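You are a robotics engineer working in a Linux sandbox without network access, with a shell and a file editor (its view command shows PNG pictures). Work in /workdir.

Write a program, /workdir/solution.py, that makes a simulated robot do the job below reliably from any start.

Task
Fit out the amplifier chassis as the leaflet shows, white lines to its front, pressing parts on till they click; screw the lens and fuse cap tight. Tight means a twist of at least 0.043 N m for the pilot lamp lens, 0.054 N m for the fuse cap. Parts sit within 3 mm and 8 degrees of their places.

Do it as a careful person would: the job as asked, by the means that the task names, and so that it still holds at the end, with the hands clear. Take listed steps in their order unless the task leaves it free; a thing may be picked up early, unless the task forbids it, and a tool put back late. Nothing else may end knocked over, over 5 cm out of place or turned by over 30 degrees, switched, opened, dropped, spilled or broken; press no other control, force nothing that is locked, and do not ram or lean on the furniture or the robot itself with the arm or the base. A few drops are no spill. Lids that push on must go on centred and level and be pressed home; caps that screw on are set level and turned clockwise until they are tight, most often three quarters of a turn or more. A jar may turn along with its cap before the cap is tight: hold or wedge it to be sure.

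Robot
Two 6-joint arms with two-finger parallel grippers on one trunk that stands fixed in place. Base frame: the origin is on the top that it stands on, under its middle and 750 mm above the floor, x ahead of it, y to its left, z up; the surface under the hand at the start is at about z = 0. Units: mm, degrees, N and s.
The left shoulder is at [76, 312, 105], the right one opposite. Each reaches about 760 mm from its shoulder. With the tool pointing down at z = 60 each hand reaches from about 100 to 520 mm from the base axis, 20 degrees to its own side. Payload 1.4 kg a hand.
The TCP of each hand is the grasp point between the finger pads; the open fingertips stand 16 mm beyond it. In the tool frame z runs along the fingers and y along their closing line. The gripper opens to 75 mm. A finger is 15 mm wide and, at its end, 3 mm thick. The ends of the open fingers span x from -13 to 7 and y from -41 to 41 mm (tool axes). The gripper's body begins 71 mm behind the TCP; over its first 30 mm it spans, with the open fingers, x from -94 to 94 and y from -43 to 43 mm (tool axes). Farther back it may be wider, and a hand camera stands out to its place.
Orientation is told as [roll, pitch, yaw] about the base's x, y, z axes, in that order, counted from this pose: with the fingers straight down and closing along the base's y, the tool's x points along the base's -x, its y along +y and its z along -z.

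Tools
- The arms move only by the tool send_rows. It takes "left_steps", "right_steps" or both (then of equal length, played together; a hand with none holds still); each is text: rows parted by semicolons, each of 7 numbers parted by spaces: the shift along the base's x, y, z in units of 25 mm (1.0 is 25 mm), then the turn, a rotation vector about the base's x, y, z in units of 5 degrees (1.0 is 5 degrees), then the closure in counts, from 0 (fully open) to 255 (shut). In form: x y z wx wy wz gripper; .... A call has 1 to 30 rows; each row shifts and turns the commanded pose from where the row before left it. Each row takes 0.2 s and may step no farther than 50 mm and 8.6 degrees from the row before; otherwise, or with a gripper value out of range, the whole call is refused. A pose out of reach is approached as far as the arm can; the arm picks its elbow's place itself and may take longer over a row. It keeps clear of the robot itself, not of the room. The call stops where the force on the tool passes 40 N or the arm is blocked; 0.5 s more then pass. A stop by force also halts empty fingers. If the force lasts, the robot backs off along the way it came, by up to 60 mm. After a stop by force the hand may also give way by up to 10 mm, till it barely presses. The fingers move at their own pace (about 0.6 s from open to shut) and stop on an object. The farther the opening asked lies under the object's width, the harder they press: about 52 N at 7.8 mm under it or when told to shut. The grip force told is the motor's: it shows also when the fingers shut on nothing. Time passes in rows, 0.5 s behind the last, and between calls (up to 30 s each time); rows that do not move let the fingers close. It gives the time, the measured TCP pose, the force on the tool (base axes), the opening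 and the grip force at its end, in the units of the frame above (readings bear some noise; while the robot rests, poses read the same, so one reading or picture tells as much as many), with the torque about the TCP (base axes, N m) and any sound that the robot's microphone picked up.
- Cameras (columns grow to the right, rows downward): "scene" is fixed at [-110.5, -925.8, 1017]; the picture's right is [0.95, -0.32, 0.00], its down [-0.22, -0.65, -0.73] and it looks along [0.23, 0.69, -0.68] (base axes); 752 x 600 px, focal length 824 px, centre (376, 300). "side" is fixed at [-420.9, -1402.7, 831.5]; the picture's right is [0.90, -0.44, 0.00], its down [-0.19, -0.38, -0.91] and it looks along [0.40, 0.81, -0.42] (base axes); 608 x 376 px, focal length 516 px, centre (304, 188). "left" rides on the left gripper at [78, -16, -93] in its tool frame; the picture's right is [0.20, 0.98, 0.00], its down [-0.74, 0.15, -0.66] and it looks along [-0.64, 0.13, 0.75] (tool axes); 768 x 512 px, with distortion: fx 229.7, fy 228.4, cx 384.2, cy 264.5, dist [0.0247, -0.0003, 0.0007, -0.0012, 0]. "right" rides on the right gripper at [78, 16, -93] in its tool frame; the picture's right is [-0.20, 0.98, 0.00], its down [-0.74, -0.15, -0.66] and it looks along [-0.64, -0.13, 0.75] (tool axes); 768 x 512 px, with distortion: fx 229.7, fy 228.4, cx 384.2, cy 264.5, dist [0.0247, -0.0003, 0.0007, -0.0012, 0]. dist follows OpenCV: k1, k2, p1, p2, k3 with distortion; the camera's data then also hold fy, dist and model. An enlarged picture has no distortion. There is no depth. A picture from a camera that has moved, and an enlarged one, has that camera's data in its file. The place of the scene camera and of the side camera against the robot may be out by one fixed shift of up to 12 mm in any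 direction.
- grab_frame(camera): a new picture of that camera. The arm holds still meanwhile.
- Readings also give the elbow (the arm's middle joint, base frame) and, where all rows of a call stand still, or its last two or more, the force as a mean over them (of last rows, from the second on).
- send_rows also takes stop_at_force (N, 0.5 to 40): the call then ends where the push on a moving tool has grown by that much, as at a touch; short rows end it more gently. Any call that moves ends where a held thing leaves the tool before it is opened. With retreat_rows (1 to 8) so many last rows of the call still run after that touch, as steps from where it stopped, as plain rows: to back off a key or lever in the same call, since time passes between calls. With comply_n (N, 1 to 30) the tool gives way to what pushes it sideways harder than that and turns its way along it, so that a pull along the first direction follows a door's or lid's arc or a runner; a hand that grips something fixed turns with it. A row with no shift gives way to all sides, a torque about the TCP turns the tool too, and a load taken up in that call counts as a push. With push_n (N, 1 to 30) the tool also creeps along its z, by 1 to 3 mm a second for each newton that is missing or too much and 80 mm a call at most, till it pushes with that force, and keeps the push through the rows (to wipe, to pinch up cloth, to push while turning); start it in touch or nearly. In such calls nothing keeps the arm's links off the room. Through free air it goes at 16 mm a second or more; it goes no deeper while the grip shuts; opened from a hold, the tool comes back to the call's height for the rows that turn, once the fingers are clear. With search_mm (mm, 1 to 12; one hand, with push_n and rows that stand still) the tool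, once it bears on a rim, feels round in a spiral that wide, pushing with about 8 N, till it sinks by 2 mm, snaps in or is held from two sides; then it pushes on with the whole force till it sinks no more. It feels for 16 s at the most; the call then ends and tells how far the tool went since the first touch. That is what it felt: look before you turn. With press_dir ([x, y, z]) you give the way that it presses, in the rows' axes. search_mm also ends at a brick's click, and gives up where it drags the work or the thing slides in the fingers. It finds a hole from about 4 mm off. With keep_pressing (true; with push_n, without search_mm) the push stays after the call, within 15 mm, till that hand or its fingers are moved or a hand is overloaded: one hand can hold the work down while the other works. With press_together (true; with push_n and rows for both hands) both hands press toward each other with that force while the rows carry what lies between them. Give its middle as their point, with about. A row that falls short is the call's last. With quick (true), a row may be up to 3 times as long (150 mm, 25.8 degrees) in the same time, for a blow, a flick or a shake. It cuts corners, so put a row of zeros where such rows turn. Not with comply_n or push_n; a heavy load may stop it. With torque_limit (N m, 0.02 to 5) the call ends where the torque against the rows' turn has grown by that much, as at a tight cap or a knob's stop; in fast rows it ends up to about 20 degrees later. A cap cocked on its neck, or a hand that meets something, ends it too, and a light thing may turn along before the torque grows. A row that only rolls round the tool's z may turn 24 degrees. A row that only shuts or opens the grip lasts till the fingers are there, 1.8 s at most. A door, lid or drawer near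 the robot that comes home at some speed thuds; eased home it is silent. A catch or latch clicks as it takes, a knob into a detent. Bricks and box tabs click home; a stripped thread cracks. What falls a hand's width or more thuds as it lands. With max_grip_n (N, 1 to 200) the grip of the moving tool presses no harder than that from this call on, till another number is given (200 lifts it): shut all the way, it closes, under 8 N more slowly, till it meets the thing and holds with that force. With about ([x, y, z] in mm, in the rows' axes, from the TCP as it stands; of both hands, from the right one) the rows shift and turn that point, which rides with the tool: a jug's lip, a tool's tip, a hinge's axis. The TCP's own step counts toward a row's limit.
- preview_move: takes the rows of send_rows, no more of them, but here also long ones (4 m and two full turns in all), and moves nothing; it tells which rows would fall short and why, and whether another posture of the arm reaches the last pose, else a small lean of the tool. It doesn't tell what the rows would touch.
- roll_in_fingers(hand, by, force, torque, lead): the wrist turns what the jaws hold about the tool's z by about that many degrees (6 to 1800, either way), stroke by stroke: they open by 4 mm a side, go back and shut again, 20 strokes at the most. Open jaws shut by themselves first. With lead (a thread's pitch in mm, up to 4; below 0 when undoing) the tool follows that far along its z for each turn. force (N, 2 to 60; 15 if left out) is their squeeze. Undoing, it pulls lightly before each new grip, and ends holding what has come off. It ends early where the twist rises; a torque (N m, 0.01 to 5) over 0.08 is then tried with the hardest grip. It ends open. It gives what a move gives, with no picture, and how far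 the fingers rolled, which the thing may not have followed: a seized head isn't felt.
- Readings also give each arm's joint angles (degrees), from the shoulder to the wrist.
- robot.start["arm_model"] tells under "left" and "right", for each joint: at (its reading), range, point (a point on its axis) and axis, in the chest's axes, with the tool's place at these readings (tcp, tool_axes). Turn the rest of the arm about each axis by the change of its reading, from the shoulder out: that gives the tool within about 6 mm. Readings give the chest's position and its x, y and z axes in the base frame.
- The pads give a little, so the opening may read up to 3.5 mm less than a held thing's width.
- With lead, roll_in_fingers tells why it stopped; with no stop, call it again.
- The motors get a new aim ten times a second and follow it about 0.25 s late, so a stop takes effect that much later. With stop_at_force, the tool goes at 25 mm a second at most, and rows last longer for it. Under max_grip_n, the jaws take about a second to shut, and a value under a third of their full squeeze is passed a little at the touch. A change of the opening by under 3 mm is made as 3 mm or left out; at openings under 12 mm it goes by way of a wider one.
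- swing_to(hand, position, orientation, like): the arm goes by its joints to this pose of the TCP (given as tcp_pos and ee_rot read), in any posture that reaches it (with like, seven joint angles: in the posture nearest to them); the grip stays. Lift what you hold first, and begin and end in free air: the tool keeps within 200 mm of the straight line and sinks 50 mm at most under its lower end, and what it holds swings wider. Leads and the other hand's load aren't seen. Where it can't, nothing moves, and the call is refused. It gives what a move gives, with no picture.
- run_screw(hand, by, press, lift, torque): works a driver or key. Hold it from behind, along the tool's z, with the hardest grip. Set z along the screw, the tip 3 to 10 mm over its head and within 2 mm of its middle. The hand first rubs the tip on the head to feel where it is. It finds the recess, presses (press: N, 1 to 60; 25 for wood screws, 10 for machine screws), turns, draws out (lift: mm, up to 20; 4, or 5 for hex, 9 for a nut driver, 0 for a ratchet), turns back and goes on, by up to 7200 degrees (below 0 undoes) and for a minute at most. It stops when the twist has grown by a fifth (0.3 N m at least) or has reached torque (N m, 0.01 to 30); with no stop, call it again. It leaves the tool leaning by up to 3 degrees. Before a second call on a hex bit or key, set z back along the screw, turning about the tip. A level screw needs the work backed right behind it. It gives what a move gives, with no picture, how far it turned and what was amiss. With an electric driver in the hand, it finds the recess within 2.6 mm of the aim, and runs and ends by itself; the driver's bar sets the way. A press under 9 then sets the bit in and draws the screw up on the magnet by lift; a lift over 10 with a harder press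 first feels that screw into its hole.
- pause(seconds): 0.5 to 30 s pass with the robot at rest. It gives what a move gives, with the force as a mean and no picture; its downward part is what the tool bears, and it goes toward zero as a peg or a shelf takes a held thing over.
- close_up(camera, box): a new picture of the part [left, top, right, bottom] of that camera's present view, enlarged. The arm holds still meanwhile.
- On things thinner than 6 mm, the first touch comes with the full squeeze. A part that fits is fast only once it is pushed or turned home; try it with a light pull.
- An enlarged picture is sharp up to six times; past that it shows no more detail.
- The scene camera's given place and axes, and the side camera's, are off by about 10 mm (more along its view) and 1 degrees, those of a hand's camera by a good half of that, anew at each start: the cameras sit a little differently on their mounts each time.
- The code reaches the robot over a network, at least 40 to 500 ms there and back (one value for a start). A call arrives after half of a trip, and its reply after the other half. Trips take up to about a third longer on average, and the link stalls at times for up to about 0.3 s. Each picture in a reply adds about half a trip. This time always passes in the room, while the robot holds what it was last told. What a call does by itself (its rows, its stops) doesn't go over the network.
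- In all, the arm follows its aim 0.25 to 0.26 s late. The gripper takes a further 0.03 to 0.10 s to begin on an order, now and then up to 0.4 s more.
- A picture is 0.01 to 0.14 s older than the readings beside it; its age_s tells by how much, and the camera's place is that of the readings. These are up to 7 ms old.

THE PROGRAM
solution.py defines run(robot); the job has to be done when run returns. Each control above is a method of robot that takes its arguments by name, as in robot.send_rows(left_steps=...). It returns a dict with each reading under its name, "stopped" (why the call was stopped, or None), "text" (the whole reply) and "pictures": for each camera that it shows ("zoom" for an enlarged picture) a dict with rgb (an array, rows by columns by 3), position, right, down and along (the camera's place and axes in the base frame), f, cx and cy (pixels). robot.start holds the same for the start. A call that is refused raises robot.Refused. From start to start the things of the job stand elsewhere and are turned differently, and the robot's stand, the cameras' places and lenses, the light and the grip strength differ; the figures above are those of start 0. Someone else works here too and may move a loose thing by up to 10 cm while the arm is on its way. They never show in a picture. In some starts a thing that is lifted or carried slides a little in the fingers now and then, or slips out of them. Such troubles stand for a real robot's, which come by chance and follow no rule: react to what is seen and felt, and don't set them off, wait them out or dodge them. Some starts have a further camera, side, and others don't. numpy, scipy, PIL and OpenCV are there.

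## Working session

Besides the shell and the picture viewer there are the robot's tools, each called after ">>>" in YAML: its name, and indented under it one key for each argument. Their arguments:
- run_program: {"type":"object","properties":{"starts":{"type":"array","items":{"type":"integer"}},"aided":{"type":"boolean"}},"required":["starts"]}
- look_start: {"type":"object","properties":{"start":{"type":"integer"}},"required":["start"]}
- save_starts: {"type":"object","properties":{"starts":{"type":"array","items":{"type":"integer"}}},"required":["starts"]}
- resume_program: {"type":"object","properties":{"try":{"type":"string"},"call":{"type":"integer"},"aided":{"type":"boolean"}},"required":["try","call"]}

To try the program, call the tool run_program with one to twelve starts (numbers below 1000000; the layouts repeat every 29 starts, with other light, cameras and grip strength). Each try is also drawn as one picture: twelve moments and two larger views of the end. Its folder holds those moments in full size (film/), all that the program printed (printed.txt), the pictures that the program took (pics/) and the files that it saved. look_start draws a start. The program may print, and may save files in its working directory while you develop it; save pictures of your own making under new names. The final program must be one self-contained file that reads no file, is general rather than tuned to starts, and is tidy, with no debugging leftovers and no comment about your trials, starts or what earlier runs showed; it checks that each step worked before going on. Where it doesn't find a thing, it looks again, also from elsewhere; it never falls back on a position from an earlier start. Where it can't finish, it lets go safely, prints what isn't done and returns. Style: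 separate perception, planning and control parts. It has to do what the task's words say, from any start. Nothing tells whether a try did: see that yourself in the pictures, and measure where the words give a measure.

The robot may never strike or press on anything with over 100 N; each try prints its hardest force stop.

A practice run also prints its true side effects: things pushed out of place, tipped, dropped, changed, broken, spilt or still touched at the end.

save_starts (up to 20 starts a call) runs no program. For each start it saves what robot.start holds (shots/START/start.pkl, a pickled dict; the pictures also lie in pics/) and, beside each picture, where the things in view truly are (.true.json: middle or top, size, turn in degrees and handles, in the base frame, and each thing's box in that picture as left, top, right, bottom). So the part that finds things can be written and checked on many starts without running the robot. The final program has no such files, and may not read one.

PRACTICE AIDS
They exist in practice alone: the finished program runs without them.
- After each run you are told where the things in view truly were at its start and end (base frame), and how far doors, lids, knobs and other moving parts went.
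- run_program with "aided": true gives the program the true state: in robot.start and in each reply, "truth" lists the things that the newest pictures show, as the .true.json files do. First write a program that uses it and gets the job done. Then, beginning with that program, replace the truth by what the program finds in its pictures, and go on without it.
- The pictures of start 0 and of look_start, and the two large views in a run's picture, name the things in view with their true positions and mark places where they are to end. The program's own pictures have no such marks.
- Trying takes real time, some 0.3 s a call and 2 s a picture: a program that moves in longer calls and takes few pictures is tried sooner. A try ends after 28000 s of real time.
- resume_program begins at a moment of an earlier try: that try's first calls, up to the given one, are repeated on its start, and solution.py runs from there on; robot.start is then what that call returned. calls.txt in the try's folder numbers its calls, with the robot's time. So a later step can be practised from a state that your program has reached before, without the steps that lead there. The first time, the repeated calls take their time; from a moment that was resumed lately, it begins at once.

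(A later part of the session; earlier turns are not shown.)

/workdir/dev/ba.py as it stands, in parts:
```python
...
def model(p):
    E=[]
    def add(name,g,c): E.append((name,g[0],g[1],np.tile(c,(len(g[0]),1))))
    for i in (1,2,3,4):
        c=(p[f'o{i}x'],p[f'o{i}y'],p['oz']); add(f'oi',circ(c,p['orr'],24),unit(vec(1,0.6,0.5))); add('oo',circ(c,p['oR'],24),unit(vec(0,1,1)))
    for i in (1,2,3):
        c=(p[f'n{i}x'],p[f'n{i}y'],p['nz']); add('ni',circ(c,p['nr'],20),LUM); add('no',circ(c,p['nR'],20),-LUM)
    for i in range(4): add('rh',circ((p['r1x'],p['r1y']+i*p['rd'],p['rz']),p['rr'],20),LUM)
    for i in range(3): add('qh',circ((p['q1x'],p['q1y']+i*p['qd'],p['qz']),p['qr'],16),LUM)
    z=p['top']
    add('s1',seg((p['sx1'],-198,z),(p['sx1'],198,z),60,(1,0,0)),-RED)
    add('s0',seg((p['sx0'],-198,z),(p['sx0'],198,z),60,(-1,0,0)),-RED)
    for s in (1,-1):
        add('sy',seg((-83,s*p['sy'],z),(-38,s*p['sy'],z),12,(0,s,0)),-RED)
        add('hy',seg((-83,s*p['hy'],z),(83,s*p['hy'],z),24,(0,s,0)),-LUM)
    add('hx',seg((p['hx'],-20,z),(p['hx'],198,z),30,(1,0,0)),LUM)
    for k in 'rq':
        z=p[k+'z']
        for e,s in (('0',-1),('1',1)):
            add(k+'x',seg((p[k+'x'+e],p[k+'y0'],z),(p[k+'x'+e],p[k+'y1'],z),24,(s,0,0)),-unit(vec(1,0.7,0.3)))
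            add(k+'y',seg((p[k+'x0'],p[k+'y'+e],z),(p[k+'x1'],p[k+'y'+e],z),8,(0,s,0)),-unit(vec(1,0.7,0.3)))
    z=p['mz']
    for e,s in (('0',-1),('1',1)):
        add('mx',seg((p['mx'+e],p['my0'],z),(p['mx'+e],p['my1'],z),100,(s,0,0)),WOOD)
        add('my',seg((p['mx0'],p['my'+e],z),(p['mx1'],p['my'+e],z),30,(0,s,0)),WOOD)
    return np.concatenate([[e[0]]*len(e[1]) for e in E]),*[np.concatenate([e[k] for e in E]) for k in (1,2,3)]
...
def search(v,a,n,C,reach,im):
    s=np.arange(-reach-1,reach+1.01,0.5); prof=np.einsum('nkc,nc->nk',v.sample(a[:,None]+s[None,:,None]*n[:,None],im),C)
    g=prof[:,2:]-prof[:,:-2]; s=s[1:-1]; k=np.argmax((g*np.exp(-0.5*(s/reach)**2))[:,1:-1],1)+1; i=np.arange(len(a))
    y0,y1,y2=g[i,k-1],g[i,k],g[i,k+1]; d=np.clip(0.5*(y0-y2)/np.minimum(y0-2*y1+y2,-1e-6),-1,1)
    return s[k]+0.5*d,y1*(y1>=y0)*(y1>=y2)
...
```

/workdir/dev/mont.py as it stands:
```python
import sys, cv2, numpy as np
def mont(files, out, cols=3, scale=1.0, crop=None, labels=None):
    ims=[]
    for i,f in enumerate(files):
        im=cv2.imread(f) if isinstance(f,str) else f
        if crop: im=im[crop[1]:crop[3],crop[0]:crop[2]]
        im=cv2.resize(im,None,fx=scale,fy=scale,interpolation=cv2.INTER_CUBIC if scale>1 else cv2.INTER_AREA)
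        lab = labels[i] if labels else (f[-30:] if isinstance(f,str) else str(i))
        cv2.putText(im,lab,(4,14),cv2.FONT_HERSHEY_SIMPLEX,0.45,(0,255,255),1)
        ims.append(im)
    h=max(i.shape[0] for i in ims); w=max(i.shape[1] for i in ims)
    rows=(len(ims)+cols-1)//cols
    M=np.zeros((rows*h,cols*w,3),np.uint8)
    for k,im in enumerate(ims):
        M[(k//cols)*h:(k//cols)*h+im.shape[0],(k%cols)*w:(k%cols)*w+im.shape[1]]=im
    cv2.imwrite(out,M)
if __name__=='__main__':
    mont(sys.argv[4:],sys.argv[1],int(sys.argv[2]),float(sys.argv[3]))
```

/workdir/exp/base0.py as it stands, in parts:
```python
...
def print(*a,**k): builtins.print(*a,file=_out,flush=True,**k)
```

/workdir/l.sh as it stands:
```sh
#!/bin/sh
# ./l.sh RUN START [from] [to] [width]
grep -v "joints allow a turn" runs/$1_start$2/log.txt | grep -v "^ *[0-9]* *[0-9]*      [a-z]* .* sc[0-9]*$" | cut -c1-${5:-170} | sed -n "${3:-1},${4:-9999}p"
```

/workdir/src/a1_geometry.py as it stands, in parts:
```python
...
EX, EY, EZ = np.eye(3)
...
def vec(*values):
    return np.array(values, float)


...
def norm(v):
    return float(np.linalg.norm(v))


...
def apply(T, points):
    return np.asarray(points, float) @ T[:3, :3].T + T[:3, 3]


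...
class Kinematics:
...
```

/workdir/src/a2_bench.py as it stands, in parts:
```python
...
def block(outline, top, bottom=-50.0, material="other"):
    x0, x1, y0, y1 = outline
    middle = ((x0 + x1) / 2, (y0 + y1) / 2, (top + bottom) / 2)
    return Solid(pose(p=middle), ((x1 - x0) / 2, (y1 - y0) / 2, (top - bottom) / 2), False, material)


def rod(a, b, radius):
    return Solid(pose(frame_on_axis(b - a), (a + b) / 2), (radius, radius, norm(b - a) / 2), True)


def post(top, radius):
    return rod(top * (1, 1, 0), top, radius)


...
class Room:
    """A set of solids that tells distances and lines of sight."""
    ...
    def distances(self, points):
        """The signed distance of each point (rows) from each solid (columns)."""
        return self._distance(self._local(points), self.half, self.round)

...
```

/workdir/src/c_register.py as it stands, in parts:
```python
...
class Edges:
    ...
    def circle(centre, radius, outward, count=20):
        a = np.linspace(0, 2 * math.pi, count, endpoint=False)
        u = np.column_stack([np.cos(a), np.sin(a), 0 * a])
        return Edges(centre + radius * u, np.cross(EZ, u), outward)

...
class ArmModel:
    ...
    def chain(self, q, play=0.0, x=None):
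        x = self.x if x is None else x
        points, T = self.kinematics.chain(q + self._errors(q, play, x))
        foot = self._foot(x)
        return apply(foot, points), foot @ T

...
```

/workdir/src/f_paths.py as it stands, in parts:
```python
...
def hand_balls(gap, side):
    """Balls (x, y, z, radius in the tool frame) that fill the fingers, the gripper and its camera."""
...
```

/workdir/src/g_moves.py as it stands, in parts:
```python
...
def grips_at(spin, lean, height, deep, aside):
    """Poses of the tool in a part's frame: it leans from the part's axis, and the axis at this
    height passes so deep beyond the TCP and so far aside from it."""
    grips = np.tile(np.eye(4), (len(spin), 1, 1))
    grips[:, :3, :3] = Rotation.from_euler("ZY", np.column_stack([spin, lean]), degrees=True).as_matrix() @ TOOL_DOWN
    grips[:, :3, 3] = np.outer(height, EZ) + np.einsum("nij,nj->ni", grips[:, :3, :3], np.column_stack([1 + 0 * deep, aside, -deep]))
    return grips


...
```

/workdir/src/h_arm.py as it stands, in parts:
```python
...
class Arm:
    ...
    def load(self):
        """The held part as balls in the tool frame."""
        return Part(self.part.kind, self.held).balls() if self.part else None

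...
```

>>> run_program:
  starts: [0,1]

```text
start 0: the program ran to its end; ended at 65 s after 608 calls; force stops 0; side effects: none; picture: runs/025_start0/film.png
truly, at the start (base frame, mm): mains fuse middle [217.0, 347.0, 25.0], turned -90.0 degrees; power tube middle [416.0, 348.0, 16.0], turned -5.0 degrees; power tube middle [417.0, 586.0, 16.0], turned -165.0 degrees; rectifier tube middle [275.0, 530.0, 25.0], turned 125.0 degrees; filter capacitor middle [216.0, 414.0, 25.0], turned 41.0 degrees; preamp tube middle [270.0, 452.0, 42.0], turned -90.0 degrees; preamp tube middle [206.0, 528.0, 19.0], turned -173.0 degrees; preamp tube middle [216.0, 473.0, 19.0], turned -31.0 degrees; tube shield middle [227.0, -267.0, 21.0], turned -52.0 degrees; tube shield middle [339.0, -287.0, 41.0], turned -90.0 degrees; tube shield middle [339.0, -339.0, 41.0], turned -90.0 degrees; fuse cap middle [166.0, -270.0, 22.0], turned 172.0 degrees; pilot lamp lens middle [232.0, -184.0, 17.0], turned 0.0 degrees; amplifier knob middle [327.0, -145.0, 18.0], turned -45.0 degrees; amplifier knob middle [329.0, -224.0, 18.0], turned -97.0 degrees; amplifier knob middle [276.0, -243.0, 18.0], turned -80.0 degrees
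truly, at the end (base frame, mm): mains fuse middle [217.0, 347.0, 25.0], turned -90.0 degrees; power tube middle [416.0, 348.0, 16.0], turned -5.0 degrees; power tube middle [417.0, 586.0, 16.0], turned -165.0 degrees; rectifier tube middle [275.0, 530.0, 25.0], turned 125.0 degrees; filter capacitor middle [216.0, 414.0, 25.0], turned 41.0 degrees; preamp tube middle [270.0, 452.0, 42.0], turned -90.0 degrees; preamp tube middle [206.0, 528.0, 19.0], turned -173.0 degrees; preamp tube middle [216.0, 473.0, 19.0], turned -31.0 degrees; tube shield middle [227.0, -267.0, 21.0], turned -52.0 degrees; tube shield middle [339.0, -287.0, 41.0], turned -90.0 degrees; tube shield middle [339.0, -339.0, 41.0], turned -90.0 degrees; fuse cap middle [166.0, -270.0, 22.0], turned 172.0 degrees; pilot lamp lens middle [232.0, -184.0, 17.0], turned 0.0 degrees; amplifier knob middle [327.0, -145.0, 18.0], turned -45.0 degrees; amplifier knob middle [329.0, -224.0, 18.0], turned -97.0 degrees; amplifier knob middle [276.0, -243.0, 18.0], turned -80.0 degrees

start 1: the program ran to its end; ended at 110 s after 608 calls; force stops 0; side effects: none; picture: runs/025_start1/film.png
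truly, at the start (base frame, mm): mains fuse middle [217.0, 447.0, 25.0], turned -90.0 degrees; power tube middle [295.0, 509.0, 49.0], turned -126.0 degrees; power tube middle [331.0, 451.0, 51.0], turned -120.0 degrees; rectifier tube middle [288.0, 590.0, 53.0], turned 134.0 degrees; filter capacitor middle [277.0, 728.0, 16.0], turned -87.0 degrees; preamp tube middle [221.0, 623.0, 19.0], turned 156.0 degrees; preamp tube middle [196.0, 553.0, 19.0], turned -146.0 degrees; preamp tube middle [355.0, 695.0, 10.0], turned 80.0 degrees; tube shield middle [334.0, -151.0, 21.0], turned -172.0 degrees; tube shield middle [280.0, -143.0, 21.0], turned -95.0 degrees; tube shield middle [168.0, -179.0, 21.0], turned -9.0 degrees; fuse cap middle [211.0, -68.0, 22.0], turned -177.0 degrees; pilot lamp lens middle [339.0, -84.0, 17.0], turned -90.0 degrees; amplifier knob middle [265.0, -71.0, 18.0], turned -28.0 degrees; amplifier knob middle [224.0, -108.0, 18.0], turned 91.0 degrees; amplifier knob middle [258.0, -193.0, 18.0], turned 93.0 degrees
truly, at the end (base frame, mm): mains fuse middle [217.0, 447.0, 25.0], turned -90.0 degrees; power tube middle [295.0, 509.0, 49.0], turned -126.0 degrees; power tube middle [331.0, 451.0, 51.0], turned -120.0 degrees; rectifier tube middle [288.0, 590.0, 53.0], turned 134.0 degrees; filter capacitor middle [277.0, 728.0, 16.0], turned -87.0 degrees; preamp tube middle [221.0, 623.0, 19.0], turned 156.0 degrees; preamp tube middle [196.0, 553.0, 19.0], turned -146.0 degrees; preamp tube middle [355.0, 695.0, 10.0], turned 80.0 degrees; tube shield middle [334.0, -151.0, 21.0], turned -172.0 degrees; tube shield middle [280.0, -143.0, 21.0], turned -95.0 degrees; tube shield middle [168.0, -179.0, 21.0], turned -9.0 degrees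; fuse cap middle [211.0, -68.0, 22.0], turned -177.0 degrees; pilot lamp lens middle [339.0, -84.0, 17.0], turned -90.0 degrees; amplifier knob middle [265.0, -71.0, 18.0], turned -28.0 degrees; amplifier knob middle [224.0, -108.0, 18.0], turned 91.0 degrees; amplifier knob middle [258.0, -193.0, 18.0], turned 93.0 degrees
```

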